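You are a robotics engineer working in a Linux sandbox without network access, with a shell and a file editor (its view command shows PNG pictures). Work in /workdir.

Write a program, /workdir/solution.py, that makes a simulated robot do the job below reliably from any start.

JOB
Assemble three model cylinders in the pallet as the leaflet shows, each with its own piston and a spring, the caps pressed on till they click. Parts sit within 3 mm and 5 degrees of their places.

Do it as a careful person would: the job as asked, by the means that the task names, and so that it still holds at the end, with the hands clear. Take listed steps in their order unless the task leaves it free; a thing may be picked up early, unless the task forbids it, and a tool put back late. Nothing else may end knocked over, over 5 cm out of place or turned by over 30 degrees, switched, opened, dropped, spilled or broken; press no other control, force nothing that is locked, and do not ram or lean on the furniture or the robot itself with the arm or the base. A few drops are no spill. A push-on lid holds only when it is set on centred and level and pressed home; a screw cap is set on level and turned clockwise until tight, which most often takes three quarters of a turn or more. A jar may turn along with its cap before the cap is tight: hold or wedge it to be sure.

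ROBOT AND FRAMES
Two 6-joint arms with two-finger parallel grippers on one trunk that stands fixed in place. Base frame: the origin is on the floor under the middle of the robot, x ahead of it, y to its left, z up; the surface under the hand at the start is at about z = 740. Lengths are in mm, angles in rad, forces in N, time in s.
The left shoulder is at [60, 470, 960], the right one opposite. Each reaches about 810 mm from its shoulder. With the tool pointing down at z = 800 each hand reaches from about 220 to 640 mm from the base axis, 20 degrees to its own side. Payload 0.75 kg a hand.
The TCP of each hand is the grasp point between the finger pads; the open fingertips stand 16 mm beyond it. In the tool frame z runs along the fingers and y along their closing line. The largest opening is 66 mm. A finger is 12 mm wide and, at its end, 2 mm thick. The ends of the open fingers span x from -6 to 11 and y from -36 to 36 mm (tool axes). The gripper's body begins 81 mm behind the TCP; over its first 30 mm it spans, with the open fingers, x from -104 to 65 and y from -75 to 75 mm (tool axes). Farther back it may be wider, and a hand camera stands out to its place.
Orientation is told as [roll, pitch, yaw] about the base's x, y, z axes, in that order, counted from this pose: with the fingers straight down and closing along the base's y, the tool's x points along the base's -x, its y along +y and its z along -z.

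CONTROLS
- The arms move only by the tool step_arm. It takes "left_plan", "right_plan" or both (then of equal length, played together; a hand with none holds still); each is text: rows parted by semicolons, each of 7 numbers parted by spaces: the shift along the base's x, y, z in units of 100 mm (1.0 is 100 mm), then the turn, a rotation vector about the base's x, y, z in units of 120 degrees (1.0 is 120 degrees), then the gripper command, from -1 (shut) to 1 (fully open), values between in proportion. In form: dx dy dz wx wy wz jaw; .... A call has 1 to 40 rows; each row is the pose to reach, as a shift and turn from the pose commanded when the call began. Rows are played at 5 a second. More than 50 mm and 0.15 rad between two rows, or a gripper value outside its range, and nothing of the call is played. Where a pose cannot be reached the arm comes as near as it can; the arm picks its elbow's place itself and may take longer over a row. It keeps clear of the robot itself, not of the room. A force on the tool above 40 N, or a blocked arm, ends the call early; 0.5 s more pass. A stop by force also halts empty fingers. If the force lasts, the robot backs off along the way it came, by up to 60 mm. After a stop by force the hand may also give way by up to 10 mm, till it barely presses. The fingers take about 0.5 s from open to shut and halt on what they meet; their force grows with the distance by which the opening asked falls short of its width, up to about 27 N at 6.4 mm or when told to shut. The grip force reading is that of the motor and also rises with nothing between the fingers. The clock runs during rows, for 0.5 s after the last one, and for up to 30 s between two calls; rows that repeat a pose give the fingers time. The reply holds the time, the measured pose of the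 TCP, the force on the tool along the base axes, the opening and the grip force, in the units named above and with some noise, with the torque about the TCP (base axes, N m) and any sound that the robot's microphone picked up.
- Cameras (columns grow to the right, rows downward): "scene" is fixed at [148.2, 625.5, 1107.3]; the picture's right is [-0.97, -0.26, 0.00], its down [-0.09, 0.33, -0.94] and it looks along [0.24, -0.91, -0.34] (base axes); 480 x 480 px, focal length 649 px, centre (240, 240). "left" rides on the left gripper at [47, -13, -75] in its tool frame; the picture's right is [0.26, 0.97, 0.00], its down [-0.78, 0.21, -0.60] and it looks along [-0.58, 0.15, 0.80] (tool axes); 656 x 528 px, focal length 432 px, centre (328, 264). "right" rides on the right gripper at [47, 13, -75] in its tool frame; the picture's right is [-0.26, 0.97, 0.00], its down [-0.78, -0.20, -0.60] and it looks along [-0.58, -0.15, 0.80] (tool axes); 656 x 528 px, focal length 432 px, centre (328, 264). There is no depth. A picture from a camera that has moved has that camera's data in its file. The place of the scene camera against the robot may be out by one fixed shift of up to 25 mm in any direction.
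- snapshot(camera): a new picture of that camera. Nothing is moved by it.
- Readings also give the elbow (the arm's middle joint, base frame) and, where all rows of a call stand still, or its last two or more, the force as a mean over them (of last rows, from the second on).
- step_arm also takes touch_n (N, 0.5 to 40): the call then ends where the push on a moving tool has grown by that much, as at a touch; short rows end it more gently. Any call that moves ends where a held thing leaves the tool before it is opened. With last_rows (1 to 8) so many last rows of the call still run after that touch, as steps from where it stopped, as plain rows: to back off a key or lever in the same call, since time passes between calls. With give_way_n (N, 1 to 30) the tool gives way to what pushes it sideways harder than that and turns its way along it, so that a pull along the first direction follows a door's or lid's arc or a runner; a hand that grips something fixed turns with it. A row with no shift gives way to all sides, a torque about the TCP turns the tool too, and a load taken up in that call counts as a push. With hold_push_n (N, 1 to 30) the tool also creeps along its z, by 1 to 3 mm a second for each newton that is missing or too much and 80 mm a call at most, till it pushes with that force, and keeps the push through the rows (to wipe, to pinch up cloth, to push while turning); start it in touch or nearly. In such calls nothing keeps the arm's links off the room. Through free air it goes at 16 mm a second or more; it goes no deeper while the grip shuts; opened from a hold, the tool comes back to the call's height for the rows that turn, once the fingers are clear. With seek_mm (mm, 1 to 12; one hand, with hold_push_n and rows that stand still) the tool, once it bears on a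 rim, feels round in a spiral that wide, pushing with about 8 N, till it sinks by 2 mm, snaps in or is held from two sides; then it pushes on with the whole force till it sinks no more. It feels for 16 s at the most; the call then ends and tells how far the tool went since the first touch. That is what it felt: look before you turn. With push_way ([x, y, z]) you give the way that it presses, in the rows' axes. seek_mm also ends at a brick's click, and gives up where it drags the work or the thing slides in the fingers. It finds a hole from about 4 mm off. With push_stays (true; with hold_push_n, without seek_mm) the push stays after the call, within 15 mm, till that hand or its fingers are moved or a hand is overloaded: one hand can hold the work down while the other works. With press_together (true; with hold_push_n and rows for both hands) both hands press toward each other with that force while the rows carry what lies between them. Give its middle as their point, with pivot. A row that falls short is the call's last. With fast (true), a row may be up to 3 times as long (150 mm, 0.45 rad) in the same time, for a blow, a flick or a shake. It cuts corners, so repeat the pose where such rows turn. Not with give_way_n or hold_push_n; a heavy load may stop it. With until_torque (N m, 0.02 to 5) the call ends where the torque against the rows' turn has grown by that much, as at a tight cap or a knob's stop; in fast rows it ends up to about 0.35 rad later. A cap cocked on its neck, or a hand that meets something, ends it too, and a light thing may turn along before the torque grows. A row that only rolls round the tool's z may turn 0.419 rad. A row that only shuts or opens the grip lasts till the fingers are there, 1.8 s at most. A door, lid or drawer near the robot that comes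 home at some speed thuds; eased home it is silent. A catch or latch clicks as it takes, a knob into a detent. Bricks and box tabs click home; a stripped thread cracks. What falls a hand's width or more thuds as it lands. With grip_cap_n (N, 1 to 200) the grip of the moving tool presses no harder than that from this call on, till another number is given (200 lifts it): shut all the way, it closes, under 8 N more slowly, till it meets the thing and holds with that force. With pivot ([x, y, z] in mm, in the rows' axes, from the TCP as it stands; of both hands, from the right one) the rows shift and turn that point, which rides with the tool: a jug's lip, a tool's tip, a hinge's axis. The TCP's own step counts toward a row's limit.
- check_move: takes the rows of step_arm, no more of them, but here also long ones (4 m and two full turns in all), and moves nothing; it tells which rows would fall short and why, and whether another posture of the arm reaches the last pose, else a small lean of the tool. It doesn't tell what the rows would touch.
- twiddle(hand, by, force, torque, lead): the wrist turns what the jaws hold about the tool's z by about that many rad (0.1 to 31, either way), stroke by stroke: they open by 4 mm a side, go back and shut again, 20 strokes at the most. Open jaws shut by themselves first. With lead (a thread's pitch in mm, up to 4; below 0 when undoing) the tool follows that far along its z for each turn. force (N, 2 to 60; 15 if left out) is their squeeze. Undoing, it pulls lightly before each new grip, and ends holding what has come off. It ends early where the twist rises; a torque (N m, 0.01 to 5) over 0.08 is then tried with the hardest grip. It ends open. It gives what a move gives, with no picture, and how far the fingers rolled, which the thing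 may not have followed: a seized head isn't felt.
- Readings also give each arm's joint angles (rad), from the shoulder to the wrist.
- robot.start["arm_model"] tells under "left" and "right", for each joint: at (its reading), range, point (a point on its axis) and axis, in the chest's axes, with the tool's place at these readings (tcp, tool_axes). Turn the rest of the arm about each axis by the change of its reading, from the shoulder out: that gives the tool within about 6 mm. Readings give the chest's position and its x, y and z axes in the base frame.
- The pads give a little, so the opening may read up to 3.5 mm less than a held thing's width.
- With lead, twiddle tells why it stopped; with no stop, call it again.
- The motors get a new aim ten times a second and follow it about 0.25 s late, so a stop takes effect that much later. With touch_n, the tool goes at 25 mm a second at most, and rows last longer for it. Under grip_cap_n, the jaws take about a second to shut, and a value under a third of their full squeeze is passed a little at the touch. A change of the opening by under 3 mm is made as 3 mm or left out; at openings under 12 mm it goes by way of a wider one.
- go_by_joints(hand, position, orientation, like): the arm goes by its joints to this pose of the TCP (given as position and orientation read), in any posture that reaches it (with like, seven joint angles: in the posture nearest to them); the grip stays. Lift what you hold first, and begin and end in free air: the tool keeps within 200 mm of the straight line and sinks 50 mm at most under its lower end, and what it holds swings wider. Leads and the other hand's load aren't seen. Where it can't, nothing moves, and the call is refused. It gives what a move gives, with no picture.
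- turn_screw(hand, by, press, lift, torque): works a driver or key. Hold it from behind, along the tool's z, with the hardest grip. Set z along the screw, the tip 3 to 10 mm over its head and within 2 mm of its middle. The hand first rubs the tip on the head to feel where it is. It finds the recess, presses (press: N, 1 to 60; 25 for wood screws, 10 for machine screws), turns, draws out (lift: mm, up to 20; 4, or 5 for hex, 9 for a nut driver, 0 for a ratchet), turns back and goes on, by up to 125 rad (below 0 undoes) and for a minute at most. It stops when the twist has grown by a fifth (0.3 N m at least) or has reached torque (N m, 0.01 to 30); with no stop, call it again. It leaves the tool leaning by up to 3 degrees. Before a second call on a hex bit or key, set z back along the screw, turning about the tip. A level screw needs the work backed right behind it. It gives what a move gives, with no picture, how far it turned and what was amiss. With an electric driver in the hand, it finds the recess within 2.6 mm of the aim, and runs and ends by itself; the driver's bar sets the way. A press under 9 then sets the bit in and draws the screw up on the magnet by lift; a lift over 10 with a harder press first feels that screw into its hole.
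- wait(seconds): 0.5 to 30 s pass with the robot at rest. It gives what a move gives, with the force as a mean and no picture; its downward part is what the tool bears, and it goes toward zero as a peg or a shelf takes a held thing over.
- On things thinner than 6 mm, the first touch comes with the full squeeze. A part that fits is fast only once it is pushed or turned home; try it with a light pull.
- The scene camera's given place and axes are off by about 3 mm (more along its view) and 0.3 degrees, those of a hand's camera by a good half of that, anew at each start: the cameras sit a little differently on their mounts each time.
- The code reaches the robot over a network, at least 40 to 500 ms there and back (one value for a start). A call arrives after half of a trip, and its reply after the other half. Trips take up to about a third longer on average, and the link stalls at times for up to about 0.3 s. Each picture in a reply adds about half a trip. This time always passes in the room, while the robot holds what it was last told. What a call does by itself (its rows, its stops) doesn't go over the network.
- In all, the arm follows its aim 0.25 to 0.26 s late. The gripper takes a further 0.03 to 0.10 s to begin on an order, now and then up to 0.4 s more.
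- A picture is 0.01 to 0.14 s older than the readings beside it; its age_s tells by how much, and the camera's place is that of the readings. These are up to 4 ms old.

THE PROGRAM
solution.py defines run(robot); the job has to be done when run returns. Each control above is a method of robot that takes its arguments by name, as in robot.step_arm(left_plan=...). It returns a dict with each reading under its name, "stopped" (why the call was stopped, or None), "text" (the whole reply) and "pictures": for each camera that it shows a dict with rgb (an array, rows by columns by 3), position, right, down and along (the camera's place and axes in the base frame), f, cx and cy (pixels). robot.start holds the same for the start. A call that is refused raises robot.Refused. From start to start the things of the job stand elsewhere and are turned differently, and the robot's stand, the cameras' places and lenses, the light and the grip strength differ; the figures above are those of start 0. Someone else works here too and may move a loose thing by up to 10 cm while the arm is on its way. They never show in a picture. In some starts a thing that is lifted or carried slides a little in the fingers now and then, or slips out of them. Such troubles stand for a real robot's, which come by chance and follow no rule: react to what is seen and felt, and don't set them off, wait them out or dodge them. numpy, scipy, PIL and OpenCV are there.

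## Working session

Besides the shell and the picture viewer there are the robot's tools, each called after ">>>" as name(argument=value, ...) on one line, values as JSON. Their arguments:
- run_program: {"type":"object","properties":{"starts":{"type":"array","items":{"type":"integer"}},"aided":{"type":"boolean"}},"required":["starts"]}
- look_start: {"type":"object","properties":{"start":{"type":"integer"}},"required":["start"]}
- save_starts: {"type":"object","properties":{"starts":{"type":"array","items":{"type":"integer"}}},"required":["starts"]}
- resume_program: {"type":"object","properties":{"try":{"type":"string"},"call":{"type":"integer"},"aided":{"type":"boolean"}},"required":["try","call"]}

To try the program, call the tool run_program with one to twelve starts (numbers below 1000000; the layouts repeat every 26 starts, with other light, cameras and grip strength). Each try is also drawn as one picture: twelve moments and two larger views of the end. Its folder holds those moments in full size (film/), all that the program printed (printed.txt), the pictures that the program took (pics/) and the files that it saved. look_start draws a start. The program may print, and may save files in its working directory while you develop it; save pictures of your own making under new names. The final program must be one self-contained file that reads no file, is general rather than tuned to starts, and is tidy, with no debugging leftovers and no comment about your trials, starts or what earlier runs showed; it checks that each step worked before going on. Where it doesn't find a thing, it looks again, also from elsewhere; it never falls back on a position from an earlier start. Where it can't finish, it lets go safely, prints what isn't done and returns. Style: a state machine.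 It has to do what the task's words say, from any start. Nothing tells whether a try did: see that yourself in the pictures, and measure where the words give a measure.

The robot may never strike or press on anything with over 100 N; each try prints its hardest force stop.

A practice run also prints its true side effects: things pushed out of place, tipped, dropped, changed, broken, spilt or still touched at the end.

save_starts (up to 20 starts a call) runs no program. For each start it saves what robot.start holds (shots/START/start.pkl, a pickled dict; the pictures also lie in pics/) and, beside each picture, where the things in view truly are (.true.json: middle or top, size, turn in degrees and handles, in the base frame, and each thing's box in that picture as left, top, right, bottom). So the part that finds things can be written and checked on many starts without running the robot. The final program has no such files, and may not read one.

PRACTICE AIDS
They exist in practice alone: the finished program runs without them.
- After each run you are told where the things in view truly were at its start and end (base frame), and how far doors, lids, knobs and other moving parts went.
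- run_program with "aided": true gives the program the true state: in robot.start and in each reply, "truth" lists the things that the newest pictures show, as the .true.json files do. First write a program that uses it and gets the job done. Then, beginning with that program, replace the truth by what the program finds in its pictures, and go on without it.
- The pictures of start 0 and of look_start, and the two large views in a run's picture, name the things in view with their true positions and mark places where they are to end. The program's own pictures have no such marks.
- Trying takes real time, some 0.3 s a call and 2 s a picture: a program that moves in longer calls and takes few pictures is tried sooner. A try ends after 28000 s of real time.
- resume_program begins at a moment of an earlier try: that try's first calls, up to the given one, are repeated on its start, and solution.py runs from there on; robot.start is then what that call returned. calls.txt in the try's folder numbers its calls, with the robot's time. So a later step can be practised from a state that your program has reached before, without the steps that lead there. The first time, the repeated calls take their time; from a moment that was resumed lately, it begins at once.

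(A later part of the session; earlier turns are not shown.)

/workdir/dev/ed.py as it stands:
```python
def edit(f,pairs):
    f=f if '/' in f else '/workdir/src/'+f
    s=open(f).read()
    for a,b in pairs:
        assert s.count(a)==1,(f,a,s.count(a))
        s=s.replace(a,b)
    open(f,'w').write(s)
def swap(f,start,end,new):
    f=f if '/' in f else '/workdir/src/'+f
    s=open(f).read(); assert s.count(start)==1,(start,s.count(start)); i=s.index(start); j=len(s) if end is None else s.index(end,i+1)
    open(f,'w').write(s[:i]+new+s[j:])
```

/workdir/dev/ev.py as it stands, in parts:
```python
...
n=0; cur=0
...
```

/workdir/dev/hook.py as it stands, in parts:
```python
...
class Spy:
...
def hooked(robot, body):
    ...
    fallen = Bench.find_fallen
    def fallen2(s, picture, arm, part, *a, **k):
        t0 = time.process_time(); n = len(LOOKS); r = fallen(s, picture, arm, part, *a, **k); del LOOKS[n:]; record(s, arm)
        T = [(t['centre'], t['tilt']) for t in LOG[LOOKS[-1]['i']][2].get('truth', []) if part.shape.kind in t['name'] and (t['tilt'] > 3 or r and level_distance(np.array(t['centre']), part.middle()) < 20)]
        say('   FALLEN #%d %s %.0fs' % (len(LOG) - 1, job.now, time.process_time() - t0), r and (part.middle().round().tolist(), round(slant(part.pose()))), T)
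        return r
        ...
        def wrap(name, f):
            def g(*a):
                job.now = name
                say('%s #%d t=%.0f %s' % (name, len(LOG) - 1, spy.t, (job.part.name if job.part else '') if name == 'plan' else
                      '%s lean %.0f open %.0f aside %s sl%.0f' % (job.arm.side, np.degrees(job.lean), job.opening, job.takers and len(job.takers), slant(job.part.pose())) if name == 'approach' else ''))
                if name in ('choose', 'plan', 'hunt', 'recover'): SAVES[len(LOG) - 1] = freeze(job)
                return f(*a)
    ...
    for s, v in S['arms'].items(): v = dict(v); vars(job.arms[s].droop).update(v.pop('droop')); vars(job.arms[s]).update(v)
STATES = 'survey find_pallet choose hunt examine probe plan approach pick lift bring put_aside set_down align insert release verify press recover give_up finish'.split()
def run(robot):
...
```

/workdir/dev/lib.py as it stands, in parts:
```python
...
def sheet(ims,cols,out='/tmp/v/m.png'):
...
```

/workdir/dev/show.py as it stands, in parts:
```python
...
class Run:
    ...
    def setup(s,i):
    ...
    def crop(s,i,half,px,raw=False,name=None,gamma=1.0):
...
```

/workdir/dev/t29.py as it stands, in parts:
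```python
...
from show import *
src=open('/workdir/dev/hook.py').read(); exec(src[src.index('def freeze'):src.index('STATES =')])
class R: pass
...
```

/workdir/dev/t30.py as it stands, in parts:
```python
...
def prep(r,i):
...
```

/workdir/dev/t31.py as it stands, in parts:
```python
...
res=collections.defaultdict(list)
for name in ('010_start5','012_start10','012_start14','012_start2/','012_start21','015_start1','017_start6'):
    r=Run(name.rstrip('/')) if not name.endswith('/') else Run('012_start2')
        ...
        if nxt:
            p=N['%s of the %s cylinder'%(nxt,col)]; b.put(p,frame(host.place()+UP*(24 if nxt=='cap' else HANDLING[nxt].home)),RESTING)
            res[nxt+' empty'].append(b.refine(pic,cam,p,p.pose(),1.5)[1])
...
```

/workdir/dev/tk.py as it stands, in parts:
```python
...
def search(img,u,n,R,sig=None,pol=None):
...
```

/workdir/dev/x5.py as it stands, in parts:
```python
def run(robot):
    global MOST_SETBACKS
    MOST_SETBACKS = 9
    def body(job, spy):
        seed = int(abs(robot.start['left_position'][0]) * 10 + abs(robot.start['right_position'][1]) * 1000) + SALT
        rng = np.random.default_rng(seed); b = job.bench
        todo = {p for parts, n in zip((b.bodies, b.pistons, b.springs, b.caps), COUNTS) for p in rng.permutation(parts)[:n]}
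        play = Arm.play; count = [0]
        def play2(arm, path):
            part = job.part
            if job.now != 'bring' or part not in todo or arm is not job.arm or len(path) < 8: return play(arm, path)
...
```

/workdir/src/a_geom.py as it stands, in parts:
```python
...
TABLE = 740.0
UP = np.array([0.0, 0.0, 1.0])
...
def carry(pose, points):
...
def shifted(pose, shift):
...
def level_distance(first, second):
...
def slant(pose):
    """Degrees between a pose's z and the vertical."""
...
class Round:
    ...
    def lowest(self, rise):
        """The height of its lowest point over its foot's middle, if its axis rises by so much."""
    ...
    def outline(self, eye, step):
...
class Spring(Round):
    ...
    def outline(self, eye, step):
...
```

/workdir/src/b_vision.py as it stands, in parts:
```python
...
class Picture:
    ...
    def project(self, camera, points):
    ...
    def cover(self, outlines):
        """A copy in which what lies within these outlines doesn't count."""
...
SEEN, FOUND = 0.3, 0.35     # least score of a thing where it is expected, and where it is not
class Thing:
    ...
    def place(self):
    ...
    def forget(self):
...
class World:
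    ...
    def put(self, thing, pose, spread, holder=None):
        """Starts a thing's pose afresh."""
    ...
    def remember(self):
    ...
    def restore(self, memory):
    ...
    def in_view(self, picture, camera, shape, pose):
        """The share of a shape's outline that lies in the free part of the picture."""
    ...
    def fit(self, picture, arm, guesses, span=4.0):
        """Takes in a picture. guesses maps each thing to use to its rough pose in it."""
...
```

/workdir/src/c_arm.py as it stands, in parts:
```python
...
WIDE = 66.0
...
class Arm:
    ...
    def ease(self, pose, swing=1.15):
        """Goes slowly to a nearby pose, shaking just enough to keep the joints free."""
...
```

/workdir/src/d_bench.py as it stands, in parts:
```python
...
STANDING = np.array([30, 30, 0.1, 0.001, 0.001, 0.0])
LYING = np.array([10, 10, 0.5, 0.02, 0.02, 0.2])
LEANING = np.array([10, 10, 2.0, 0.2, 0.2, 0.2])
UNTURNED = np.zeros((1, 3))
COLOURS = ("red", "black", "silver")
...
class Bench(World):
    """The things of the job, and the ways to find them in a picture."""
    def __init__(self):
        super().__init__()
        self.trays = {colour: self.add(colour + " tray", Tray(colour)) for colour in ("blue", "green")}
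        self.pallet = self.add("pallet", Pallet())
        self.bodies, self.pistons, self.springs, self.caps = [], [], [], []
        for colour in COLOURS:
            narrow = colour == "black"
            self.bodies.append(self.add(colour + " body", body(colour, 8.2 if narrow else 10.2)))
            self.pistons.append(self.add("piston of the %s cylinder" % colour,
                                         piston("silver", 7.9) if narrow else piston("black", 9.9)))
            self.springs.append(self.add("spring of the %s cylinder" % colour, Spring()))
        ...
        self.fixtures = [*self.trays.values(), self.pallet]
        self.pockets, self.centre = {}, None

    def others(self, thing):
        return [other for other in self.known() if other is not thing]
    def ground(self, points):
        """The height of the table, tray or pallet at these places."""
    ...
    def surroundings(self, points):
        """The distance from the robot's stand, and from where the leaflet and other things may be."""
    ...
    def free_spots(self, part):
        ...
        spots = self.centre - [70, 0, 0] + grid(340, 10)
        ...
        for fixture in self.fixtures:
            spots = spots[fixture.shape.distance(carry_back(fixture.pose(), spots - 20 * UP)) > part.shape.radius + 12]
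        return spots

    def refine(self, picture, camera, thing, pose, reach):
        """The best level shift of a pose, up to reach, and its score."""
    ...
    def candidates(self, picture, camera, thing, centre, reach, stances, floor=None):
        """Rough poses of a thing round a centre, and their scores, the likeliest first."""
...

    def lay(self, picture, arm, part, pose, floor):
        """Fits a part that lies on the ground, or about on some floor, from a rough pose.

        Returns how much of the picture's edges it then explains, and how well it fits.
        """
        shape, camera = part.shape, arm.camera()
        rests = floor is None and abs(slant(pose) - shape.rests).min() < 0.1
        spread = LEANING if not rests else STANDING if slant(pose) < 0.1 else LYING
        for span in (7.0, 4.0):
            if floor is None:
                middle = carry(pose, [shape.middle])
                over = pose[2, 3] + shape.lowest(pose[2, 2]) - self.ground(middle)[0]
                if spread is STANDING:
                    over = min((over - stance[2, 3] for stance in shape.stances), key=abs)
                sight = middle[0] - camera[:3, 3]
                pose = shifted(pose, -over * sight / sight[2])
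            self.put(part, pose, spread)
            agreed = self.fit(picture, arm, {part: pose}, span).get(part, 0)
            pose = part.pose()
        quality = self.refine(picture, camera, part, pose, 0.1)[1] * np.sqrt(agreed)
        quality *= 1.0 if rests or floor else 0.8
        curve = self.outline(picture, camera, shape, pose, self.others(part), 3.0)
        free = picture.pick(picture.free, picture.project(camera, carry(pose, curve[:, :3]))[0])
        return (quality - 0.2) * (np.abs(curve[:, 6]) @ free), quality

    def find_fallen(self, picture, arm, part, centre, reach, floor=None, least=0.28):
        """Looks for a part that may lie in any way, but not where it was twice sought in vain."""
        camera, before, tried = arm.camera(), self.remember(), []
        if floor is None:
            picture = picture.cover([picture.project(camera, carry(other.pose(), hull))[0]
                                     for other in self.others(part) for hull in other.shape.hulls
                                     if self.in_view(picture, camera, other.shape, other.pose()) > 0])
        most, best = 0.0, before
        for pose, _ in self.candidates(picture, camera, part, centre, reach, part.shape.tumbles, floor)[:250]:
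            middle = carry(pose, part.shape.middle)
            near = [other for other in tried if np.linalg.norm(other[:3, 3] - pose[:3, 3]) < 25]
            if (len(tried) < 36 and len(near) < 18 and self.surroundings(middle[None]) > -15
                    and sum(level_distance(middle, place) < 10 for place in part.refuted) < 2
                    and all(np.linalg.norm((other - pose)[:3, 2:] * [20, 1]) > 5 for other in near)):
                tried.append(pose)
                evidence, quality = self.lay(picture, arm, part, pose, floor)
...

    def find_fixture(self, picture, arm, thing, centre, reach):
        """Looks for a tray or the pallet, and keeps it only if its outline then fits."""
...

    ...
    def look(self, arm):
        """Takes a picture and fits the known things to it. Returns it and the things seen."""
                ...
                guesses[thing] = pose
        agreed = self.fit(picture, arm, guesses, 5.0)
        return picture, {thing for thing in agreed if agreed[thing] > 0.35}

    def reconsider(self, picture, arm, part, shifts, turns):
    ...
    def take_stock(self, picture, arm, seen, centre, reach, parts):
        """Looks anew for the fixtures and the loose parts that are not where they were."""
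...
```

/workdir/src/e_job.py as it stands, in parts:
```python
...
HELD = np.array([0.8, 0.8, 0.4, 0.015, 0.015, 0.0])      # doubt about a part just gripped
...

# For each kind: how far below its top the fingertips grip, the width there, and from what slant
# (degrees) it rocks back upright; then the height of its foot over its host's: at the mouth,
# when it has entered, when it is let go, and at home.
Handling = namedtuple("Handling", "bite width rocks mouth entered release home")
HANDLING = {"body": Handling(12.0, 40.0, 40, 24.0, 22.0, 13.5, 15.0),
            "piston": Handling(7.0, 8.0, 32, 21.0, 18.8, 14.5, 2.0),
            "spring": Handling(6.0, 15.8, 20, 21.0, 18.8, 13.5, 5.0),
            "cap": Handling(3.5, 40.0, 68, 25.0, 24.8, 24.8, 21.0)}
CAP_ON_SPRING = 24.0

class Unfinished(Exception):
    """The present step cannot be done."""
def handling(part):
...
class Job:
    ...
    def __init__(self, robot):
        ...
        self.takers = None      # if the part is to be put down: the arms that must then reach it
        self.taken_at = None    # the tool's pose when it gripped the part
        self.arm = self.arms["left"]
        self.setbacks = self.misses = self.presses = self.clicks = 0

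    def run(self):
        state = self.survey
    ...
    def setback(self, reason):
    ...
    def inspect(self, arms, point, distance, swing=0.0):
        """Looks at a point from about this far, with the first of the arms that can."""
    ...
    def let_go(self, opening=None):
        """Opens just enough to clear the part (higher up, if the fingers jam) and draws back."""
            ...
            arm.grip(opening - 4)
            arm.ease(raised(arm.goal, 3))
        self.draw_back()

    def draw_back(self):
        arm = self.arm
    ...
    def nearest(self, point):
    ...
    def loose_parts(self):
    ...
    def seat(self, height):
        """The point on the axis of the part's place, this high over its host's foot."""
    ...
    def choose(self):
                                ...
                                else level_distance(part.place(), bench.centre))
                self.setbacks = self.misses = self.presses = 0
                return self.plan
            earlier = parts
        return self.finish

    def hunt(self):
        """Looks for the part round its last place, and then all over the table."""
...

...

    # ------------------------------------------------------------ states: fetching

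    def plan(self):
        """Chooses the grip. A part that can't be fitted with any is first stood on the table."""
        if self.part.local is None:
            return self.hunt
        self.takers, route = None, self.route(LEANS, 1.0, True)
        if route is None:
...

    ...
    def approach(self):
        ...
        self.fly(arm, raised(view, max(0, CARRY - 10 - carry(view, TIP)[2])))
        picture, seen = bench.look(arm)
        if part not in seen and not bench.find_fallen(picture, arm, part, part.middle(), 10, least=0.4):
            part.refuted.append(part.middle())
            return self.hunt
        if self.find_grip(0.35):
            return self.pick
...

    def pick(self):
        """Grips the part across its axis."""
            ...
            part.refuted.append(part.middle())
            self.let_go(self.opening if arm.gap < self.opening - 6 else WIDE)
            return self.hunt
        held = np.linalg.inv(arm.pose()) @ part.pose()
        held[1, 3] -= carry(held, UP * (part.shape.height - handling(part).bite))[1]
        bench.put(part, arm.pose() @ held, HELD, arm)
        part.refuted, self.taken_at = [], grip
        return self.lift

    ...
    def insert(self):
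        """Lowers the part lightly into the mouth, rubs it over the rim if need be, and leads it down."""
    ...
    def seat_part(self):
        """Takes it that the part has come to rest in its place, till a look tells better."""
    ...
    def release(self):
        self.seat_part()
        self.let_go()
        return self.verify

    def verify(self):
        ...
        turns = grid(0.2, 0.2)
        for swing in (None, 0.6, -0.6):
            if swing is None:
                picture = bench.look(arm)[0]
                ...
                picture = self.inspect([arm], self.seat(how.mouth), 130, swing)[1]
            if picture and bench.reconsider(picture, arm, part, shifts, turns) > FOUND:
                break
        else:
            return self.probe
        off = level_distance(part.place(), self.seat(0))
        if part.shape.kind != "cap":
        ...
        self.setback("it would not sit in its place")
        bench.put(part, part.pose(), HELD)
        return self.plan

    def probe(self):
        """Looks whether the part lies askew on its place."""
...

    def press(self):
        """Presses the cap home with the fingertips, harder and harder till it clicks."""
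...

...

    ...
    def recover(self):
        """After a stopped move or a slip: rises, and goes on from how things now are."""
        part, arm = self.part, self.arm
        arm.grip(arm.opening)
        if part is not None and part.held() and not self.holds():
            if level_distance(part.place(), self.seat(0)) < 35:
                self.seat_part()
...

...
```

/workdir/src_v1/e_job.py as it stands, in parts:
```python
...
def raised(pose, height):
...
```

```bash
cd /workdir; python3 - <<'E'
import sys; sys.path.insert(0,'dev')
from ed import *
swap('d_bench.py',"    def lay(self","    def find_fixture",'''    def lay(self, picture, arm, part, pose, floor):
        """Fits a part that lies on the ground, or about on some floor, from a rough pose.

        Returns how far the fit is to be trusted.
        """
        shape, camera = part.shape, arm.camera()
        rests = abs(slant(pose) - shape.rests).min() < 0.1
        spread = LEANING if floor or not rests else STANDING if slant(pose) < 0.1 else LYING
        for span in (7.0, 4.0):
            if floor is None:
                middle = carry(pose, [shape.middle])
                over = pose[2, 3] + shape.lowest(pose[2, 2]) - self.ground(middle)[0]
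                if spread is STANDING:
                    over = min((over - stance[2, 3] for stance in shape.stances), key=abs)
                sight = middle[0] - camera[:3, 3]
                pose = shifted(pose, -over * sight / sight[2])
            self.put(part, pose, spread)
            agreed = self.fit(picture, arm, {part: pose}, span).get(part, 0)
            pose = part.pose()
        return np.sqrt(agreed) * (1.0 if rests else 0.85)

    def evidence(self, views, part):
        """How well the part's pose fits in some views, and on how long an outline that rests."""
        scores, lengths = [], []
        for picture, camera in views:
            curve = self.outline(picture, camera, part.shape, part.pose(), self.others(part), 3.0)
            pixels = picture.project(camera, carry(part.pose(), curve[:, :3]))[0]
            free = picture.pick(picture.free, pixels)
            if not scores or free.sum() > 0.6 * len(free) > 0:
                scores.append(self.refine(picture, camera, part, part.pose(), 3.0 if scores else 0.1)[1])
                lengths.append(np.abs(curve[:, 6]) @ free + 1)
        return np.average(scores, weights=lengths), lengths[0]

    def uncluttered(self, picture, camera, part):
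        """The picture without what the other things account for."""
        return picture.cover([picture.project(camera, carry(other.pose(), hull))[0]
                              for other in self.others(part) for hull in other.shape.hulls
                              if self.in_view(picture, camera, other.shape, other.pose()) > 0])

    def find_fallen(self, arm, part, centre, reach, floor=None, least=0.3):
        """Looks for a part that may lie in any way, but not where it was often sought in vain.

        What the newest picture suggests has to agree with the ones before it.
        """
        views = [(picture if floor else self.uncluttered(picture, camera, part), camera)
                 for picture, camera in self.views]
        (picture, camera), before, tried = views[0], self.remember(), []
        most, best = 0.0, before
        for pose, _ in self.candidates(picture, camera, part, centre, reach, part.shape.tumbles, floor)[:250]:
            middle = carry(pose, part.shape.middle)
            near = [other for other in tried if np.linalg.norm(other[:3, 3] - pose[:3, 3]) < 25]
            if (len(tried) < 36 and len(near) < 18 and self.surroundings(middle[None]) > -15
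                    and sum(level_distance(middle, place) < 10 for place in part.refuted) < 4
                    and all(np.linalg.norm((other - pose)[:3, 2:] * [20, 1]) > 5 for other in near)):
                tried.append(pose)
                trust = self.lay(picture, arm, part, pose, floor)
                score, length = self.evidence(views, part)
                if trust * score > least and (trust * score - 0.2) * length > most:
                    most, best = (trust * score - 0.2) * length, self.remember()
                self.restore(before)
        self.restore(best)
        return best is not before

''')
edit('d_bench.py',[
("""        self.pockets, self.centre = {}, None
""","""        self.pockets, self.centre = {}, None
        self.views = []     # the last pictures and their cameras' poses, the newest first
"""),
("""        agreed = self.fit(picture, arm, guesses, 5.0)
""","""        agreed = self.fit(picture, arm, guesses, 5.0)
        self.views = [(picture, arm.camera()), *self.views[:2]]
"""),
])
E
cat > dev/t32.py <<'E'
"""offline: fallen finder with earlier views. args: run:idx[:floor] ..."""
from t30 import *
def test(r,i,floor=False,reach=25,nviews=3,verbose=False):
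    k,b,pic,part,arm=prep(r,i)
    kind=part.shape.kind; key={'body':'body','piston':'piston','spring':'return spring','cap':'cylinder cap'}[kind]
    prev=[j for j in r.snaps if j<i and j in r.looks][::-1][:nviews-1]; b.views=[(pic,k['cam'])]
    for j in prev:
        if r.looks[j]['state'] not in ('hunt','examine','approach','probe','verify') or r.looks[j]['part']!=k['part']: break
        kk,_,p=r.setup(j); b.views.append((p,kk['cam']))
    return k,b,part,arm,key
def truth(r,i,key):
    T={t['name']:t for j in r.snaps if j<=i for t in r.L[j][2]['truth']}
    out=[]
    for t in r.L[i][2]['truth']:
        if key in t['name']:
            c=np.array(t['centre'],float)
            if 'spring' in key: c=c+[0,0,4*np.cos(np.radians(t['tilt']))]
            out.append((c,t['tilt']))
    return np.array(T['assembly pallet']['centre']),out
if __name__=='__main__':
  for a in sys.argv[1:]:
    name,*idx=a.split(':'); r=Run(name)
    for i in idx:
        floor=i.endswith('f'); i=int(i.rstrip('f')); line='%s %d'%(name[4:],i)
        for nv in (1,3):
            k,b,part,arm,key=test(r,i,nviews=nv); pal,T=truth(r,i,key); off=(b.pallet.place()-pal)*[1,1,0]
            known=[o.middle() for o in b.known() if o.shape.kind==part.shape.kind]
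            T=[(c+off,t) for c,t in T if all(level_distance(c+off,m)>8 for m in known)]
            if not T: line+=' not in view'; break
            c,tilt=T[0]; log=[]; lay,ev=Bench.lay,Bench.evidence
            def lay2(s,*a): log.append([lay(s,*a)]); return log[-1][0]
            def ev2(s,*a): e=ev(s,*a); log[-1]+=[*e,part.middle(),slant(part.pose())]; return e
            Bench.lay,Bench.evidence=lay2,ev2
            ok=b.find_fallen(arm,part,c,15,floor=775. if floor else None); Bench.lay,Bench.evidence=lay,ev
            good=lambda x:np.linalg.norm(x[3]-c)<10 and min(abs(x[4]-tilt),abs(180-x[4]-tilt) if 'spring' in key else 99)<12
            log.sort(key=lambda x:-(x[0]*x[1]-.2)*x[2]); g=[x for x in log if good(x)]; w=[x for x in log if not good(x)]
            f=lambda x:'e%4.1f q%.2f t%3.0f'%((x[0]*x[1]-.2)*x[2],x[0]*x[1],x[4])
            line+=(' %s %3.0f'%(key[-6:],tilt) if nv==1 else '')+' | v%d %s %s / %s'%(len(b.views),'OK ' if ok and good(log[0]) else 'BAD' if ok else 'no ',f(g[0]) if g else '-'*16,f(w[0]) if w else None)
        print(line,flush=True)
E
(python3 dev/t32.py 017_start6:40:103:153:218:264:266:307:309:325:349:351:436:366f:369f:372f:379f > /tmp/o1 2>&1 &  python3 dev/t32.py 016_start4:43:156:158:223:225:1036:1125:1157:1227f:1229f:1235f:899f:901f:903f > /tmp/o2 2>&1; wait); cat /tmp/o1 /tmp/o2
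```

```text
start6 40 body  19 | v1 OK  e88.9 q0.69 t 19 / e55.4 q0.74 t159 | v2 OK  e88.7 q0.69 t 19 / e55.0 q0.73 t159
start6 103 body   0 | v1 OK  e102.0 q0.67 t  0 / e79.8 q0.78 t179 | v2 OK  e105.9 q0.69 t  0 / e85.3 q0.81 t179
start6 153 piston   0 | v1 OK  e29.6 q0.51 t  0 / e12.9 q0.31 t 20 | v3 OK  e31.3 q0.52 t  0 / e11.1 q0.36 t152
start6 218 piston   0 | v1 OK  e47.6 q0.63 t  0 / e43.2 q0.52 t 19 | v2 OK  e45.2 q0.61 t  0 / e44.0 q0.52 t 19
start6 264 spring   0 | v1 BAD e27.7 q0.41 t  0 / e31.2 q0.36 t 91 | v3 OK  e26.4 q0.40 t  0 / e18.7 q0.34 t 23
start6 266 spring   0 | v1 OK  e30.8 q0.42 t  0 / e18.0 q0.33 t 29 | v3 OK  e30.8 q0.42 t  0 / e14.6 q0.31 t 29
start6 307 spring  90 | v1 no  e16.8 q0.29 t 90 / e 6.7 q0.24 t 44 | v2 OK  e24.7 q0.33 t 90 / e16.0 q0.30 t 44
start6 309 spring  90 | v1 OK  e48.5 q0.45 t 92 / e14.3 q0.28 t 46 | v3 OK  e45.9 q0.45 t 89 / e11.2 q0.26 t 43
start6 325 spring  90 | v1 OK  e32.4 q0.38 t 91 / e 7.2 q0.24 t 46 | v2 OK  e39.4 q0.42 t 91 / e18.7 q0.31 t 46
start6 349 spring 180 | v1 BAD e17.9 q0.36 t  0 / e44.9 q0.48 t 90 | v1 BAD e17.9 q0.36 t  0 / e44.9 q0.48 t 90
start6 351 spring 180 | v1 OK  e33.5 q0.43 t  0 / e26.8 q0.39 t 23 | v2 OK  e29.5 q0.41 t  0 / e17.0 q0.32 t 23
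start6 436 er cap  37 | v1 OK  e67.6 q0.78 t 35 / e62.2 q0.73 t 19 | v2 OK  e67.1 q0.77 t 34 / e62.2 q0.73 t 19
start6 366 spring  91 | v1 OK  e79.5 q0.62 t 90 / e63.8 q0.51 t 95 | v1 OK  e79.5 q0.62 t 90 / e63.8 q0.51 t 95
start6 369 spring  91 | v1 OK  e74.9 q0.62 t 80 / e55.0 q0.51 t 47 | v2 OK  e63.6 q0.56 t 80 / e37.8 q0.41 t 47
start6 372 spring  91 | v1 OK  e102.2 q0.74 t 90 / e64.2 q0.48 t 91 | v3 OK  e79.9 q0.62 t 90 / e52.2 q0.43 t 49
start6 379 spring  91 | v1 OK  e78.1 q0.73 t 91 / e72.7 q0.72 t 93 | v1 OK  e78.1 q0.73 t 91 / e72.7 q0.72 t 93
start4 43 body   0 | v1 OK  e96.7 q0.81 t  0 / e46.6 q0.77 t179 | v2 OK  e93.8 q0.79 t  0 / e48.4 q0.79 t179
start4 156 piston 110 | v1 BAD ---------------- / e15.4 q0.34 t 83 | v2 BAD ---------------- / e15.9 q0.35 t153
start4 158 piston 110 | v1 OK  e33.9 q0.51 t112 / e23.6 q0.42 t 97 | v3 OK  e26.4 q0.44 t112 / e19.2 q0.38 t 97
start4 223 piston 110 | v1 no  ---------------- / None | v3 no  ---------------- / None
start4 225 piston 110 | v1 no  ---------------- / None | v3 no  ---------------- / None
start4 1036 spring   0 | v1 OK  e37.0 q0.48 t  0 / e29.2 q0.36 t 90 | v1 OK  e37.0 q0.48 t  0 / e29.2 q0.36 t 90
start4 1125 er cap  29 | v1 OK  e43.8 q0.77 t 18 / e28.6 q0.46 t162 | v2 OK  e41.7 q0.75 t 18 / e28.6 q0.54 t  0
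start4 1157 er cap   0 | v1 OK  e73.9 q0.83 t  0 / e26.6 q0.43 t 34 | v1 OK  e73.9 q0.83 t  0 / e26.6 q0.43 t 34
start4 1227 er cap   0 | v1 OK  e75.2 q0.84 t  1 / e24.3 q0.45 t 48 | v3 OK  e69.2 q0.79 t  1 / e11.0 q0.30 t 20
start4 1229 er cap   0 | v1 OK  e73.9 q0.82 t  1 / e34.0 q0.51 t 39 | v3 OK  e73.4 q0.81 t  1 / e30.0 q0.46 t 15
start4 1235 er cap   0 | v1 OK  e71.7 q0.80 t  0 / e28.5 q0.49 t 44 | v3 OK  e68.8 q0.77 t  0 / e18.1 q0.39 t 44
start4 899 spring  89 | v1 BAD e20.6 q0.51 t 97 / e58.4 q0.56 t 96 | v3 BAD e20.6 q0.51 t 97 / e58.4 q0.56 t 96
start4 901 spring  89 | v1 OK  e76.4 q0.62 t 88 / e42.0 q0.41 t 46 | v3 OK  e76.4 q0.62 t 88 / e42.0 q0.41 t 46
start4 903 spring  89 | v1 BAD e15.1 q0.32 t 98 / e33.4 q0.38 t 80 | v3 OK  e19.7 q0.34 t 89 / e18.5 q0.30 t 73
```

```bash
cd /workdir; python3 - <<'E'
import sys; sys.path.insert(0,'dev')
from ed import *
swap('e_job.py',"    def hunt(self","    # ------------------------------------------------------------ states: fetching",'''    def miss(self):
        """Plans where to look for a part that is not where it should be: near there first."""
        bench, part = self.bench, self.part
        self.setback("it is never where it seemed to be")
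        part.forget()
        points = [fixture.place() for fixture in bench.fixtures]
        points += [bench.centre + [x, y, 0] for x in (-130, 20) for y in range(-480, 481, 160)]
        last = points[0] if part.last_place is None else np.r_[part.last_place[:2], TABLE]
        points.sort(key=lambda point: level_distance(point, last))
        mouth = self.seat(handling(part).mouth)
        self.search = ([(mouth, swing, mouth[2] - 1) for swing in (0, 0.7) if level_distance(last, mouth) < 35]
                       + [(last, swing, None) for swing in (0, 0.8, -0.8)]
                       + (self.search or [(point, swing, None) for swing in (0, 0.8) for point in points]))
        return self.hunt

    def hunt(self):
        """Looks for the part at the next place: on the ground, or on the mouth that it belongs in."""
        bench, part = self.bench, self.part
        if not self.search:
            raise Unfinished("it is nowhere to be seen")
        point, swing, self.floor = self.search.pop(0)
        arm, picture, seen = self.inspect(self.nearest(point), point, 150 if self.floor else 250, swing)
        if picture is None:
            return self.hunt
        bench.take_stock(picture, arm, seen, point, 140, [other for other in self.loose_parts() if other is not part])
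        return self.examine if bench.find_fallen(arm, part, point, 10 if self.floor else 110, self.floor) else self.hunt

    def examine(self):
        """Looks from close by and from another side at how a part lies that may have fallen."""
        bench, part = self.bench, self.part
        part.forget()
        point = part.last_place
        for distance, swing in ((165, -0.6), (165, 0.9), (210, 0.3)):
            arm, picture, _ = self.inspect(self.nearest(point), point, distance, swing)
            if picture and bench.find_fallen(arm, part, point, 20, self.floor):
                return self.plan
        part.refuted += [point, point]
        return self.hunt if self.search else self.miss

''')
swap('e_job.py',"    def probe(self","    def press(self","")
edit('e_job.py',[
("""        if self.part.local is None:
            return self.hunt
""","""        if self.part.local is None:
            return self.miss
"""),
("""        if part not in seen and not bench.find_fallen(picture, arm, part, part.middle(), 10, least=0.4):
            part.refuted.append(part.middle())
            return self.hunt
""","""        if part not in seen and not bench.find_fallen(arm, part, part.middle(), 10, self.floor):
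            part.refuted.append(part.middle())
            return self.miss
"""),
("""        picture, seen = bench.look(arm)
        if part not in seen and not""","""        seen = bench.look(arm)[1]
        if part not in seen and not"""),
("""            part.refuted.append(part.middle())
            return self.hunt
        grip =""","""            part.refuted.append(part.middle())
            return self.miss
        grip ="""),
("""            self.let_go(self.opening if arm.gap < self.opening - 6 else WIDE)
            return self.hunt
""","""            self.let_go(self.opening if arm.gap < self.opening - 6 else WIDE)
            return self.miss
"""),
("""        part.refuted, self.taken_at = [], grip
""","""        part.refuted, self.search, self.floor, self.taken_at, self.inserted = [], [], None, grip, False
"""),
("""                self.setbacks = self.misses = self.presses = 0
""","""                self.setbacks = self.misses = self.presses = 0
                self.search, self.floor, bench.views = [], None, []
"""),
("""        self.taken_at = None    # the tool's pose when it gripped the part
""","""        self.taken_at = None    # the tool's pose when it gripped the part
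        self.search = []        # where a missing part is yet to be sought
        self.floor = None       # the height that it is taken to lie at, if not on the ground
        self.inserted = False   # whether it was led into its place, rather than lost over it
"""),
("""            arm.ease(raised(arm.goal, 3))
        self.draw_back()
""","""            arm.ease(raised(arm.goal, 3))
        self.bench.views = []
        self.draw_back()
"""),
("""        self.seat_part()
        self.let_go()
""","""        self.seat_part()
        self.inserted = True
        self.let_go()
"""),
("""        for swing in (None, 0.6, -0.6):
            if swing is None:""","""        for swing, least in ((None, how.plain), (0.6, how.plain), (-0.6, FOUND if self.inserted else how.plain)):
            if swing is None:"""),
("""shifts, turns) > FOUND:
                break
        else:
            return self.probe
""","""shifts, turns) > least:
                break
        else:
            return self.miss
"""),
("""        bench.put(part, part.pose(), HELD)
        return self.plan
""","""        bench.put(part, part.pose(), HELD)
        self.floor = self.seat(how.mouth - 1)[2]
        return self.plan
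"""),
("""        part, arm = self.part, self.arm
        arm.grip(arm.opening)
""","""        part, arm = self.part, self.arm
        self.bench.views = []
        arm.grip(arm.opening)
"""),
("""# For each kind: how far below its top the fingertips grip, the width there, and from what slant
# (degrees) it rocks back upright; then the height of its foot over its host's: at the mouth,
# when it has entered, when it is let go, and at home.
Handling = namedtuple("Handling", "bite width rocks mouth entered release home")
HANDLING = {"body": Handling(12.0, 40.0, 40, 24.0, 22.0, 13.5, 15.0),
            "piston": Handling(7.0, 8.0, 32, 21.0, 18.8, 14.5, 2.0),
            "spring": Handling(6.0, 15.8, 20, 21.0, 18.8, 13.5, 5.0),
            "cap": Handling(3.5, 40.0, 68, 25.0, 24.8, 24.8, 21.0)}
""","""# For each kind: how far below its top the fingertips grip, the width there, from what slant
# (degrees) it rocks back upright, and the score from which it is plainly seen in its place; then
# the height of its foot over its host's: at the mouth, once it has entered, when let go, at home.
Handling = namedtuple("Handling", "bite width rocks plain mouth entered release home")
HANDLING = {"body": Handling(12.0, 40.0, 40, 0.5, 24.0, 22.0, 13.5, 15.0),
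            "piston": Handling(7.0, 8.0, 32, 0.35, 21.0, 18.8, 14.5, 2.0),
            "spring": Handling(6.0, 15.8, 20, 0.68, 21.0, 18.8, 13.5, 5.0),
            "cap": Handling(3.5, 40.0, 68, 0.6, 25.0, 24.8, 24.8, 21.0)}
"""),
])
edit('d_bench.py',[
("def find_fallen(self, arm, part, centre, reach, floor=None, least=0.3):","def find_fallen(self, arm, part, centre, reach, floor):"),
("        most, best = 0.0, before\n","        least, most, best = 0.45 if floor else 0.3, 0.0, before\n"),
("LEANING = np.array([10, 10, 2.0,","LEANING = np.array([10, 10, 3.0,"),
])
edit('/workdir/dev/hook.py',[("def fallen2(s, picture, arm, part, *a, **k):","def fallen2(s, arm, part, *a, **k):"),("fallen(s, picture, arm, part, *a, **k)","fallen(s, arm, part, *a, **k)"),
("hunt examine probe","miss hunt examine"),("('choose', 'plan', 'hunt', 'recover')","('choose', 'plan', 'miss', 'recover')")])
E
cat > dev/t33.py <<'E'
"""phantoms on empty mouths"""
from t30 import *
for name in ('015_start1','012_start14'):
    r=Run(name); out={}
    for i,k in sorted(r.looks.items()):
        if k['state']!='verify': continue
        k,b,pic,part,arm=prep(r,i); b.put(part,k['poses'][k['part']],np.zeros(6)); N={x.name:x for x in b.things}; col=[c for c in COLOURS if c in k['part']][0]
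        nxt={'body':'piston','piston':'spring','spring':'cap'}.get(part.shape.kind)
        if not nxt: continue
        p=N['%s of the %s cylinder'%(nxt,col)]; p.forget(); mouth=N[col+' body'].place()+UP*HANDLING[nxt].mouth; b.views=[(pic,k['cam'])]
        log=[]; lay,ev=Bench.lay,Bench.evidence
        def lay2(s,*a): log.append([lay(s,*a)]); return log[-1][0]
        def ev2(s,*a): e=ev(s,*a); log[-1]+=[*e,slant(p.pose())]; return e
        Bench.lay,Bench.evidence=lay2,ev2; b.find_fallen(arm,p,mouth,10,mouth[2]-1); Bench.lay,Bench.evidence=lay,ev
        x=max(log,key=lambda x:x[0]*x[1],default=(0,0,0,0)); print(name,nxt,col,'%.2f t%.0f'%(x[0]*x[1],x[3]),flush=True)
E
python3 dev/t33.py
```

```text
015_start1 piston red 0.01 t134
015_start1 piston black 0.26 t130
015_start1 piston silver 0.63 t116
015_start1 spring red 0.37 t29
015_start1 spring black 0.34 t12
015_start1 spring silver 0.42 t95
015_start1 cap red 0.00 t0
015_start1 cap black 0.00 t0
015_start1 cap silver 0.00 t0
012_start14 piston red 0.04 t125
012_start14 piston black 0.41 t126
012_start14 piston silver 0.62 t116
012_start14 spring red 0.38 t29
012_start14 spring black 0.33 t7
012_start14 spring silver 0.46 t28
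012_start14 cap red 0.00 t0
012_start14 cap black 0.00 t0
012_start14 cap silver 0.00 t0
```

```bash
cd /workdir; python3 - <<'E'
import sys; sys.path.insert(0,'dev')
from ed import *
edit('e_job.py',[
("""        self.search = ([(mouth, swing, mouth[2] - 1) for swing in (0, 0.7) if level_distance(last, mouth) < 35]
                       + [(last, swing, None) for swing in (0, 0.8, -0.8)]
                       + (self.search or [(point, swing, None) for swing in (0, 0.8) for point in points]))
""","""        on_mouth = [(mouth, swing, mouth[2] - 1) for swing in (0.7, 0) if level_distance(last, mouth) < 35]
        elsewhere = self.search or [(point, swing, None) for swing in (0, 0.8) for point in points]
        self.search = [(last, 0, None), *on_mouth, (last, 0.8, None), (last, -0.8, None), *elsewhere]
"""),])
edit('d_bench.py',[("> part.shape.radius + 12]","> 31]")])
E
sed -i 's/MOST_SETBACKS = 9/MOST_SETBACKS = 14/; s/SALT, LIMIT, COUNTS = .*/SALT, LIMIT, COUNTS = 0, 20, (1, 2, 3, 3)/' dev/x5.py; dev/build.sh dev/hook.py dev/x5.py
```

```text
2036 solution.py
```

>>> run_program(starts=[8,13], aided=true)

```text
start 8: the program ran to its end; ended at 2173 s after 614 calls; force stops 0; side effects: none; picture: runs/018_start8/film.png
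truly, at the start (base frame, mm): wide-bore body middle [456.0, 147.0, 757.0], turned 92.0 degrees; wide piston middle [387.0, 199.0, 754.0], turned 92.0 degrees; return spring middle [387.0, -339.0, 751.0], turned 87.0 degrees; narrow-bore body middle [452.0, 257.0, 757.0], turned 92.0 degrees; narrow piston middle [376.0, 163.0, 754.0], turned -51.0 degrees; return spring middle [392.0, -229.0, 751.0], turned 87.0 degrees; wide-bore body middle [454.0, 202.0, 757.0], turned 92.0 degrees; wide piston middle [385.0, 254.0, 754.0], turned 92.0 degrees; return spring middle [400.0, -264.0, 751.0], turned 65.0 degrees; cylinder cap middle [456.0, -287.0, 759.0], turned 87.0 degrees; cylinder cap middle [454.0, -342.0, 759.0], turned 87.0 degrees; cylinder cap middle [459.0, -233.0, 759.0], turned 87.0 degrees; blue parts tray middle [422.0, 201.0, 746.0], turned -88.0 degrees; assembly pallet middle [428.0, -40.0, 752.0], turned -90.0 degrees; upper coils middle [392.0, -229.0, 759.0], slid to 0.0 (shut 0.0, open 8.0); upper coils middle [400.0, -264.0, 759.0], slid to 0.0 (shut 0.0, open 8.0)
truly, at the end (base frame, mm): wide-bore body middle [427.0, 24.0, 767.0], turned 85.0 degrees; return spring middle [427.0, 23.0, 765.0], turned 120.0 degrees; narrow-bore body middle [428.0, -40.0, 767.0], turned 79.0 degrees; wide-bore body middle [428.0, -104.0, 767.0], turned 15.0 degrees; wide piston middle [428.0, 25.0, 766.0], turned 75.0 degrees; cylinder cap middle [428.0, -104.0, 781.0], turned 94.0 degrees; cylinder cap middle [427.0, 24.0, 781.0], turned 125.0 degrees; cylinder cap middle [428.0, -40.0, 781.0], turned -101.0 degrees; green parts tray middle [422.0, -288.0, 749.0], turned -92.0 degrees; orange t-shirt middle [552.0, 491.0, 780.0], its own corners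 (two of the hem, then the upper outer ends) [[596.0, 432.0, 745.0], [548.0, 468.0, 745.0], [558.0, 590.0, 745.0], [635.0, 452.0, 745.0]], the middle of its top edge [545.0, 516.0, 801.0], 17% lying open; shirt basket middle [550.0, 495.0, 765.0], turned -90.0 degrees; blue t-shirt middle [552.0, -569.0, 780.0], its own corners (two of the hem, then the upper outer ends) [[597.0, -628.0, 745.0], [548.0, -592.0, 745.0], [559.0, -470.0, 745.0], [635.0, -608.0, 745.0]], the middle of its top edge [545.0, -544.0, 801.0], 17% lying open; shirt basket middle [550.0, -565.0, 765.0], turned -90.0 degrees; blue parts tray middle [422.0, 201.0, 746.0], turned -88.0 degrees; assembly pallet middle [428.0, -40.0, 752.0], turned -90.0 degrees
truly, parts that move: upper coils slides from 0 (shut) to 8 (open) mm: 0 at the start, 0 to 2.5 on the way, 2.4 at the end
All three cylinders are assembled.
calls 615 t 2173 cpu 495 {'SETBACK': 21, 'MOVED': 1, 'FALLEN': 47, 'set_down': 1}

start 13: the program ran to its end; ended at 2020 s after 569 calls; force stops 0; side effects: none; picture: runs/018_start13/film.png
truly, at the start (base frame, mm): wide-bore body middle [394.0, 96.0, 757.0], turned 88.0 degrees; wide piston middle [329.0, 154.0, 754.0], turned 88.0 degrees; return spring middle [329.0, -374.0, 751.0], turned 145.0 degrees; narrow-bore body middle [398.0, 206.0, 757.0], turned 88.0 degrees; narrow piston middle [327.0, 99.0, 754.0], turned 88.0 degrees; return spring middle [338.0, -303.0, 751.0], turned 147.0 degrees; wide-bore body middle [396.0, 151.0, 757.0], turned 88.0 degrees; wide piston middle [331.0, 209.0, 754.0], turned 88.0 degrees; return spring middle [338.0, -335.0, 751.0], turned 90.0 degrees; cylinder cap middle [405.0, -335.0, 759.0], turned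 90.0 degrees; cylinder cap middle [405.0, -390.0, 759.0], turned 90.0 degrees; cylinder cap middle [405.0, -280.0, 759.0], turned 90.0 degrees; assembly pallet middle [378.0, -90.0, 752.0], turned -90.0 degrees; upper coils middle [338.0, -303.0, 759.0], slid to 0.0 (shut 0.0, open 8.0); blue parts tray middle [364.0, 152.0, 746.0], turned -92.0 degrees; upper coils middle [338.0, -335.0, 759.0], slid to 0.0 (shut 0.0, open 8.0)
truly, at the end (base frame, mm): wide-bore body middle [378.0, -26.0, 767.0], turned 170.0 degrees; narrow-bore body middle [378.0, -90.0, 767.0], turned 68.0 degrees; narrow piston middle [377.0, -90.0, 766.0], turned 79.0 degrees; return spring middle [378.0, -90.0, 765.0], turned -156.0 degrees; wide-bore body middle [378.0, -154.0, 767.0], turned 19.0 degrees; wide piston middle [378.0, -154.0, 766.0], turned -4.0 degrees; cylinder cap middle [378.0, -154.0, 781.0], turned 107.0 degrees; cylinder cap middle [378.0, -90.0, 781.0], turned 71.0 degrees; cylinder cap middle [378.0, -26.0, 781.0], turned 105.0 degrees; green parts tray middle [372.0, -336.0, 749.0], turned -90.0 degrees; shirt basket middle [500.0, 445.0, 765.0], turned -90.0 degrees; blue t-shirt middle [502.0, -619.0, 780.0], its own corners (two of the hem, then the upper outer ends) [[547.0, -678.0, 745.0], [499.0, -642.0, 745.0], [509.0, -520.0, 745.0], [585.0, -658.0, 745.0]], the middle of its top edge [495.0, -594.0, 801.0], 17% lying open; shirt basket middle [500.0, -615.0, 765.0], turned -90.0 degrees; upper coils middle [378.0, -153.0, 771.0], slid to 2.4 (shut 0.0, open 8.0); blue parts tray middle [364.0, 152.0, 746.0], turned -92.0 degrees; upper coils middle [378.0, -90.0, 771.0], slid to 2.4 (shut 0.0, open 8.0)
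truly, parts that move: upper coils slides from 0 (shut) to 8 (open) mm: 0 at the start, 0 to 2.5 on the way, 2.4 at the end
All three cylinders are assembled.
calls 570 t 2020 cpu 246 {'SETBACK': 18, 'MOVED': 4, 'FALLEN': 18, 'set_down': 2}
```

```bash
cd /workdir; for s in 8 13; do python3 dev/ev.py 018_start$s | grep -vE "stopped again|aside None sl0" | cut -c1-120 | head -70; echo; done
```

```text
approach #46 t=151 left lean 10 open 52 aside 2 sl0
set_down #55 t=178
down 0.2s lam 10 tool 10 head -79 tilt 0 at [290.  -1. 740.] low 740
down 0.1s lam 10 tool 10 head -79 tilt 0 at [290.  -1. 740.] low 740
DROP #102 black body row 18/31 at [-84.  21.  46.]
F #108 hunt 8s ([352,51,752],0) [([350,53,752],0)]
F #111 examine 11s ([352,51,753],0) [([350,53,752],0)]
DROP #148 piston black row 3/25 at [-69. 147.  48.]
F #153 hunt 9s ([379,-21,751],67) []
F #156 examine 7s ([385,-3,758],86) []
approach #156 t=552 left lean 95 open 20 aside 1 sl86
F #159 approach 0s False []
F #162 hunt 9s ([396,83,750],129) []
F #165 examine 8s False []
F #167 examine 9s False []
F #169 examine 8s False []
F #172 hunt 11s ([531,-24,750],139) []
F #174 examine 9s False []
F #176 examine 13s False []
F #178 examine 9s False []
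F #180 hunt 12s ([442,79,752],49) []
F #183 examine 11s False []
F #185 examine 11s False []
F #187 examine 8s False []
F #189 hunt 9s ([380,161,756],20) [([375,162,754],0)]
F #191 examine 8s ([377,162,754],0) [([375,162,754],0)]
SETBACK #208 insert piston black: it would not go in
DROP #237 piston silver row 20/32 at [-83. -58.  47.]
F #243 hunt 6s ([347,-47,749],0) [([346,-45,749],0)]
F #245 examine 5s ([347,-46,749],0) [([346,-45,749],0)]
F #291 approach 1s False []
(11) F #318 hunt 8s ([392,-231,755],0) [([392,-229,751],0)]
F #320 examine 6s ([392,-231,755],0) [([392,-229,751],0)]
DROP #332 spring silver row 4/21 at [ -75. -130.   46.]
F #337 hunt 7s ([382,-220,755],0) [([382,-219,751],0)]
F #339 examine 7s ([382,-220,755],0) [([382,-219,751],0)]
DROP #371 spring black row 5/26 at [ -72. -142.   45.]
F #376 hunt 6s ([387,-246,755],0) [([386,-244,751],0)]
F #378 examine 6s ([387,-245,755],0) [([386,-244,751],0)]
DROP #413 spring red row 11/34 at [ -82. -117.   46.]
F #418 hunt 6s ([359,-202,753],90) [([357,-201,758],0)]
F #420 examine 6s ([359,-199,755],4) [([357,-201,758],0)]
approach #420 t=1577 right lean 10 open 28 aside None sl4
MOVED #430 lift spring red 0.59->0.75 d[ 1.5 -0.  -6.3  2.1  0.8] off[ -69.1 -224.4   21.1] sl3.7
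DROP #453 cap black row 22/27 at [-2. -1. 67.]
F #463 hunt 6s ([354,22,751],27) [([354,36,744],0)]
F #466 examine 11s ([355,35,744],0) [([354,36,744],0)]
DROP #513 cap silver row 3/25 at [  -8. -209.   47.]
F #518 hunt 9s ([454,-291,760],0) [([454,-289,760],2)]
F #520 examine 9s ([454,-291,760],0) [([454,-289,760],2)]
DROP #564 cap red row 20/36 at [-3. 63. 68.]
F #575 hunt 10s ([346,21,744],0) [([345,22,744],0)]
F #577 examine 10s ([346,21,744],0) [([345,22,744],0)]

DROP #36 red body row 11/22 at [-82.  66.  45.]
F #42 hunt 7s ([300,16,752],0) [([298,17,752],0)]
F #45 examine 8s ([256,46,753],0) [([253,47,752],0)]
approach #69 t=269 left lean 10 open 52 aside 2 sl0
set_down #80 t=313
down 0.1s lam 10 tool 10 head -78 tilt 0 at [295.   0. 740.] low 740
down 0.1s lam 10 tool 10 head -78 tilt 0 at [295.   0. 740.] low 740
DROP #175 piston red row 10/23 at [-83.  86.  47.]
F #181 hunt 4s ([302,26,750],152) [([299,31,749],0)]
F #184 examine 5s ([302,30,750],0) [([299,31,749],0)]
approach #208 t=790 left lean 10 open 20 aside 2 sl0
set_down #217 t=820
down 0.2s lam 10 tool 10 head -78 tilt 0 at [295.   0. 740.] low 740
down 0.2s lam 10 tool 10 head -78 tilt 1 at [295.   0. 740.] low 740
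DROP #240 piston silver row 1/29 at [-88.  88.  43.]
F #245 hunt 5s ([297,-3,746],131) [([293,-4,749],0)]
F #247 examine 6s ([296,-8,748],22) [([293,-4,749],0)]
approach #247 t=924 right lean 10 open 20 aside None sl22
MOVED #257 lift piston silver 0.58->0.73 d[ 1.  -0.   0.2 -0.1 23.2] off[-86.3 150.    7.2] sl2.2
DROP #282 spring black row 8/25 at [ -85. -109.   45.]
F #288 hunt 6s ([307,-227,748],90) [([304,-223,746],0)]
F #291 examine 6s ([306,-226,750],0) [([304,-223,746],0)]
DROP #325 spring silver row 18/24 at [-11. -68.  61.]
MOVED #329 verify spring silver 0.44->0.65 d[ -3.7  -2.3  18.9   4.9 -17.5] off[-3.4 -1.9 24.1] sl18.1
MOVED #331 verify spring silver 0.32->0.43 d[-6.3  2.3 18.3 -3.1 -8. ] off[-7.9  1.5 37.3] sl24.8
MOVED #333 verify spring silver 0.00->0.40 d[ -0.7   3.3  20.1 -15.3  13.1] off[-8.6  5.  57.3] sl19.0
F #335 hunt 7s ([320,-161,750],0) [([319,-155,746],0)]
F #337 examine 6s ([321,-158,750],0) [([319,-155,746],0)]
DROP #373 spring red row 1/34 at [ -57. -277.   44.]
F #378 hunt 6s ([330,-377,755],0) [([328,-373,751],0)]
F #380 examine 6s ([329,-377,758],3) [([328,-373,751],0)]
approach #380 t=1390 right lean 10 open 28 aside None sl3
DROP #415 cap red row 11/31 at [ -85. -101.   44.]
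F #421 hunt 7s ([309,-207,744],0) [([307,-205,744],0)]
F #424 examine 9s ([308,-207,744],0) [([307,-205,744],0)]
DROP #471 cap silver row 6/25 at [ -52. -152.   47.]
F #476 hunt 7s ([377,-296,750],0) [([375,-294,749],0)]
F #478 examine 10s ([377,-297,750],0) [([375,-294,749],0)]
DROP #524 cap black row 11/32 at [ -76. -134.   44.]
F #529 hunt 7s ([339,-277,755],22) [([338,-274,754],22)]
F #531 examine 10s ([339,-277,755],22) [([338,-274,754],22)]
approach #531 t=1893 right lean 10 open 52 aside None sl22
```

```bash
cd /workdir; python3 dev/ev.py 018_start8 0 22 full | cut -c1-100 | grep -v same; python3 dev/ev.py 018_start8 286 296 full | cut -c1-150;  python3 - <<'E'
import sys; sys.path.insert(0,'/workdir/dev')
from t22 import *
r=Run('018_start8')
for i in [j for j in r.snaps if j<22]+[291,293]:
    if i in r.looks: print(i,r.looks[i]['state'],{k[14:17]:v[:3,3].round().tolist() for k,v in r.looks[i]['poses'].items() if 'spring' in k})
sheet([r.crop(i,0,600) for i in (153,291)],2)
E
```

```text
survey #0 t=0
look #3 l n0 gap 66.0
look #6 l n1 gap 66.0
look #8 l n7 gap 66.0
look #11 r n0 gap 66.0
look #14 r n1 gap 66.0
look #16 r n6 gap 66.0
find_pallet #16 t=55
look #18 r n2 gap 66.0
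look #20 r n5 gap 66.0
choose #20 t=65
plan #20 t=65 red body
approach #20 t=65 left lean 10 open 52 aside None sl0
verify #288 t=1132
look #289 l n5 gap 65.9 part s0.60 a0.70 host s0.88 a0.75 d[-0.   0.4 -0.1 -0.1 -0. ] off[-0.   0.4  1.9] sl0.1
same 0.63 0.63
choose #289 t=1132
plan #289 t=1132 spring silver
approach #289 t=1132 left lean 28 open 28 aside None sl0
look #291 l n1 gap 65.9 part s0.00 a-1.00 host s-1.00 a-1.00 d[-0.1  0.  -0.  -0.  -0. ]
F #291 approach 1s False []
miss #291 t=1137
hunt #291 t=1137
look #293 l n7 gap 65.9
(1) hunt #293 t=1142
look #295 l n1 gap 65.9
(1) hunt #295 t=1151
3 survey {}
6 survey {}
8 survey {}
11 survey {}
14 survey {'red': [386.0, -339.0, 745.0], 'bla': [399.0, -264.0, 745.0], 'sil': [480.0, -219.0, 745.0]}
16 survey {'red': [386.0, -339.0, 745.0], 'bla': [399.0, -263.0, 745.0], 'sil': [480.0, -218.0, 745.0]}
18 find_pallet {'red': [386.0, -339.0, 745.0], 'bla': [398.0, -263.0, 745.0], 'sil': [479.0, -219.0, 745.0]}
20 find_pallet {'red': [386.0, -339.0, 745.0], 'bla': [399.0, -264.0, 745.0], 'sil': [481.0, -220.0, 745.0]}
291 approach {'red': [386.0, -341.0, 745.0], 'bla': [400.0, -266.0, 745.0], 'sil': [368.0, 156.0, 745.0]}
293 hunt {'red': [386.0, -341.0, 745.0], 'bla': [400.0, -266.0, 745.0]}
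```

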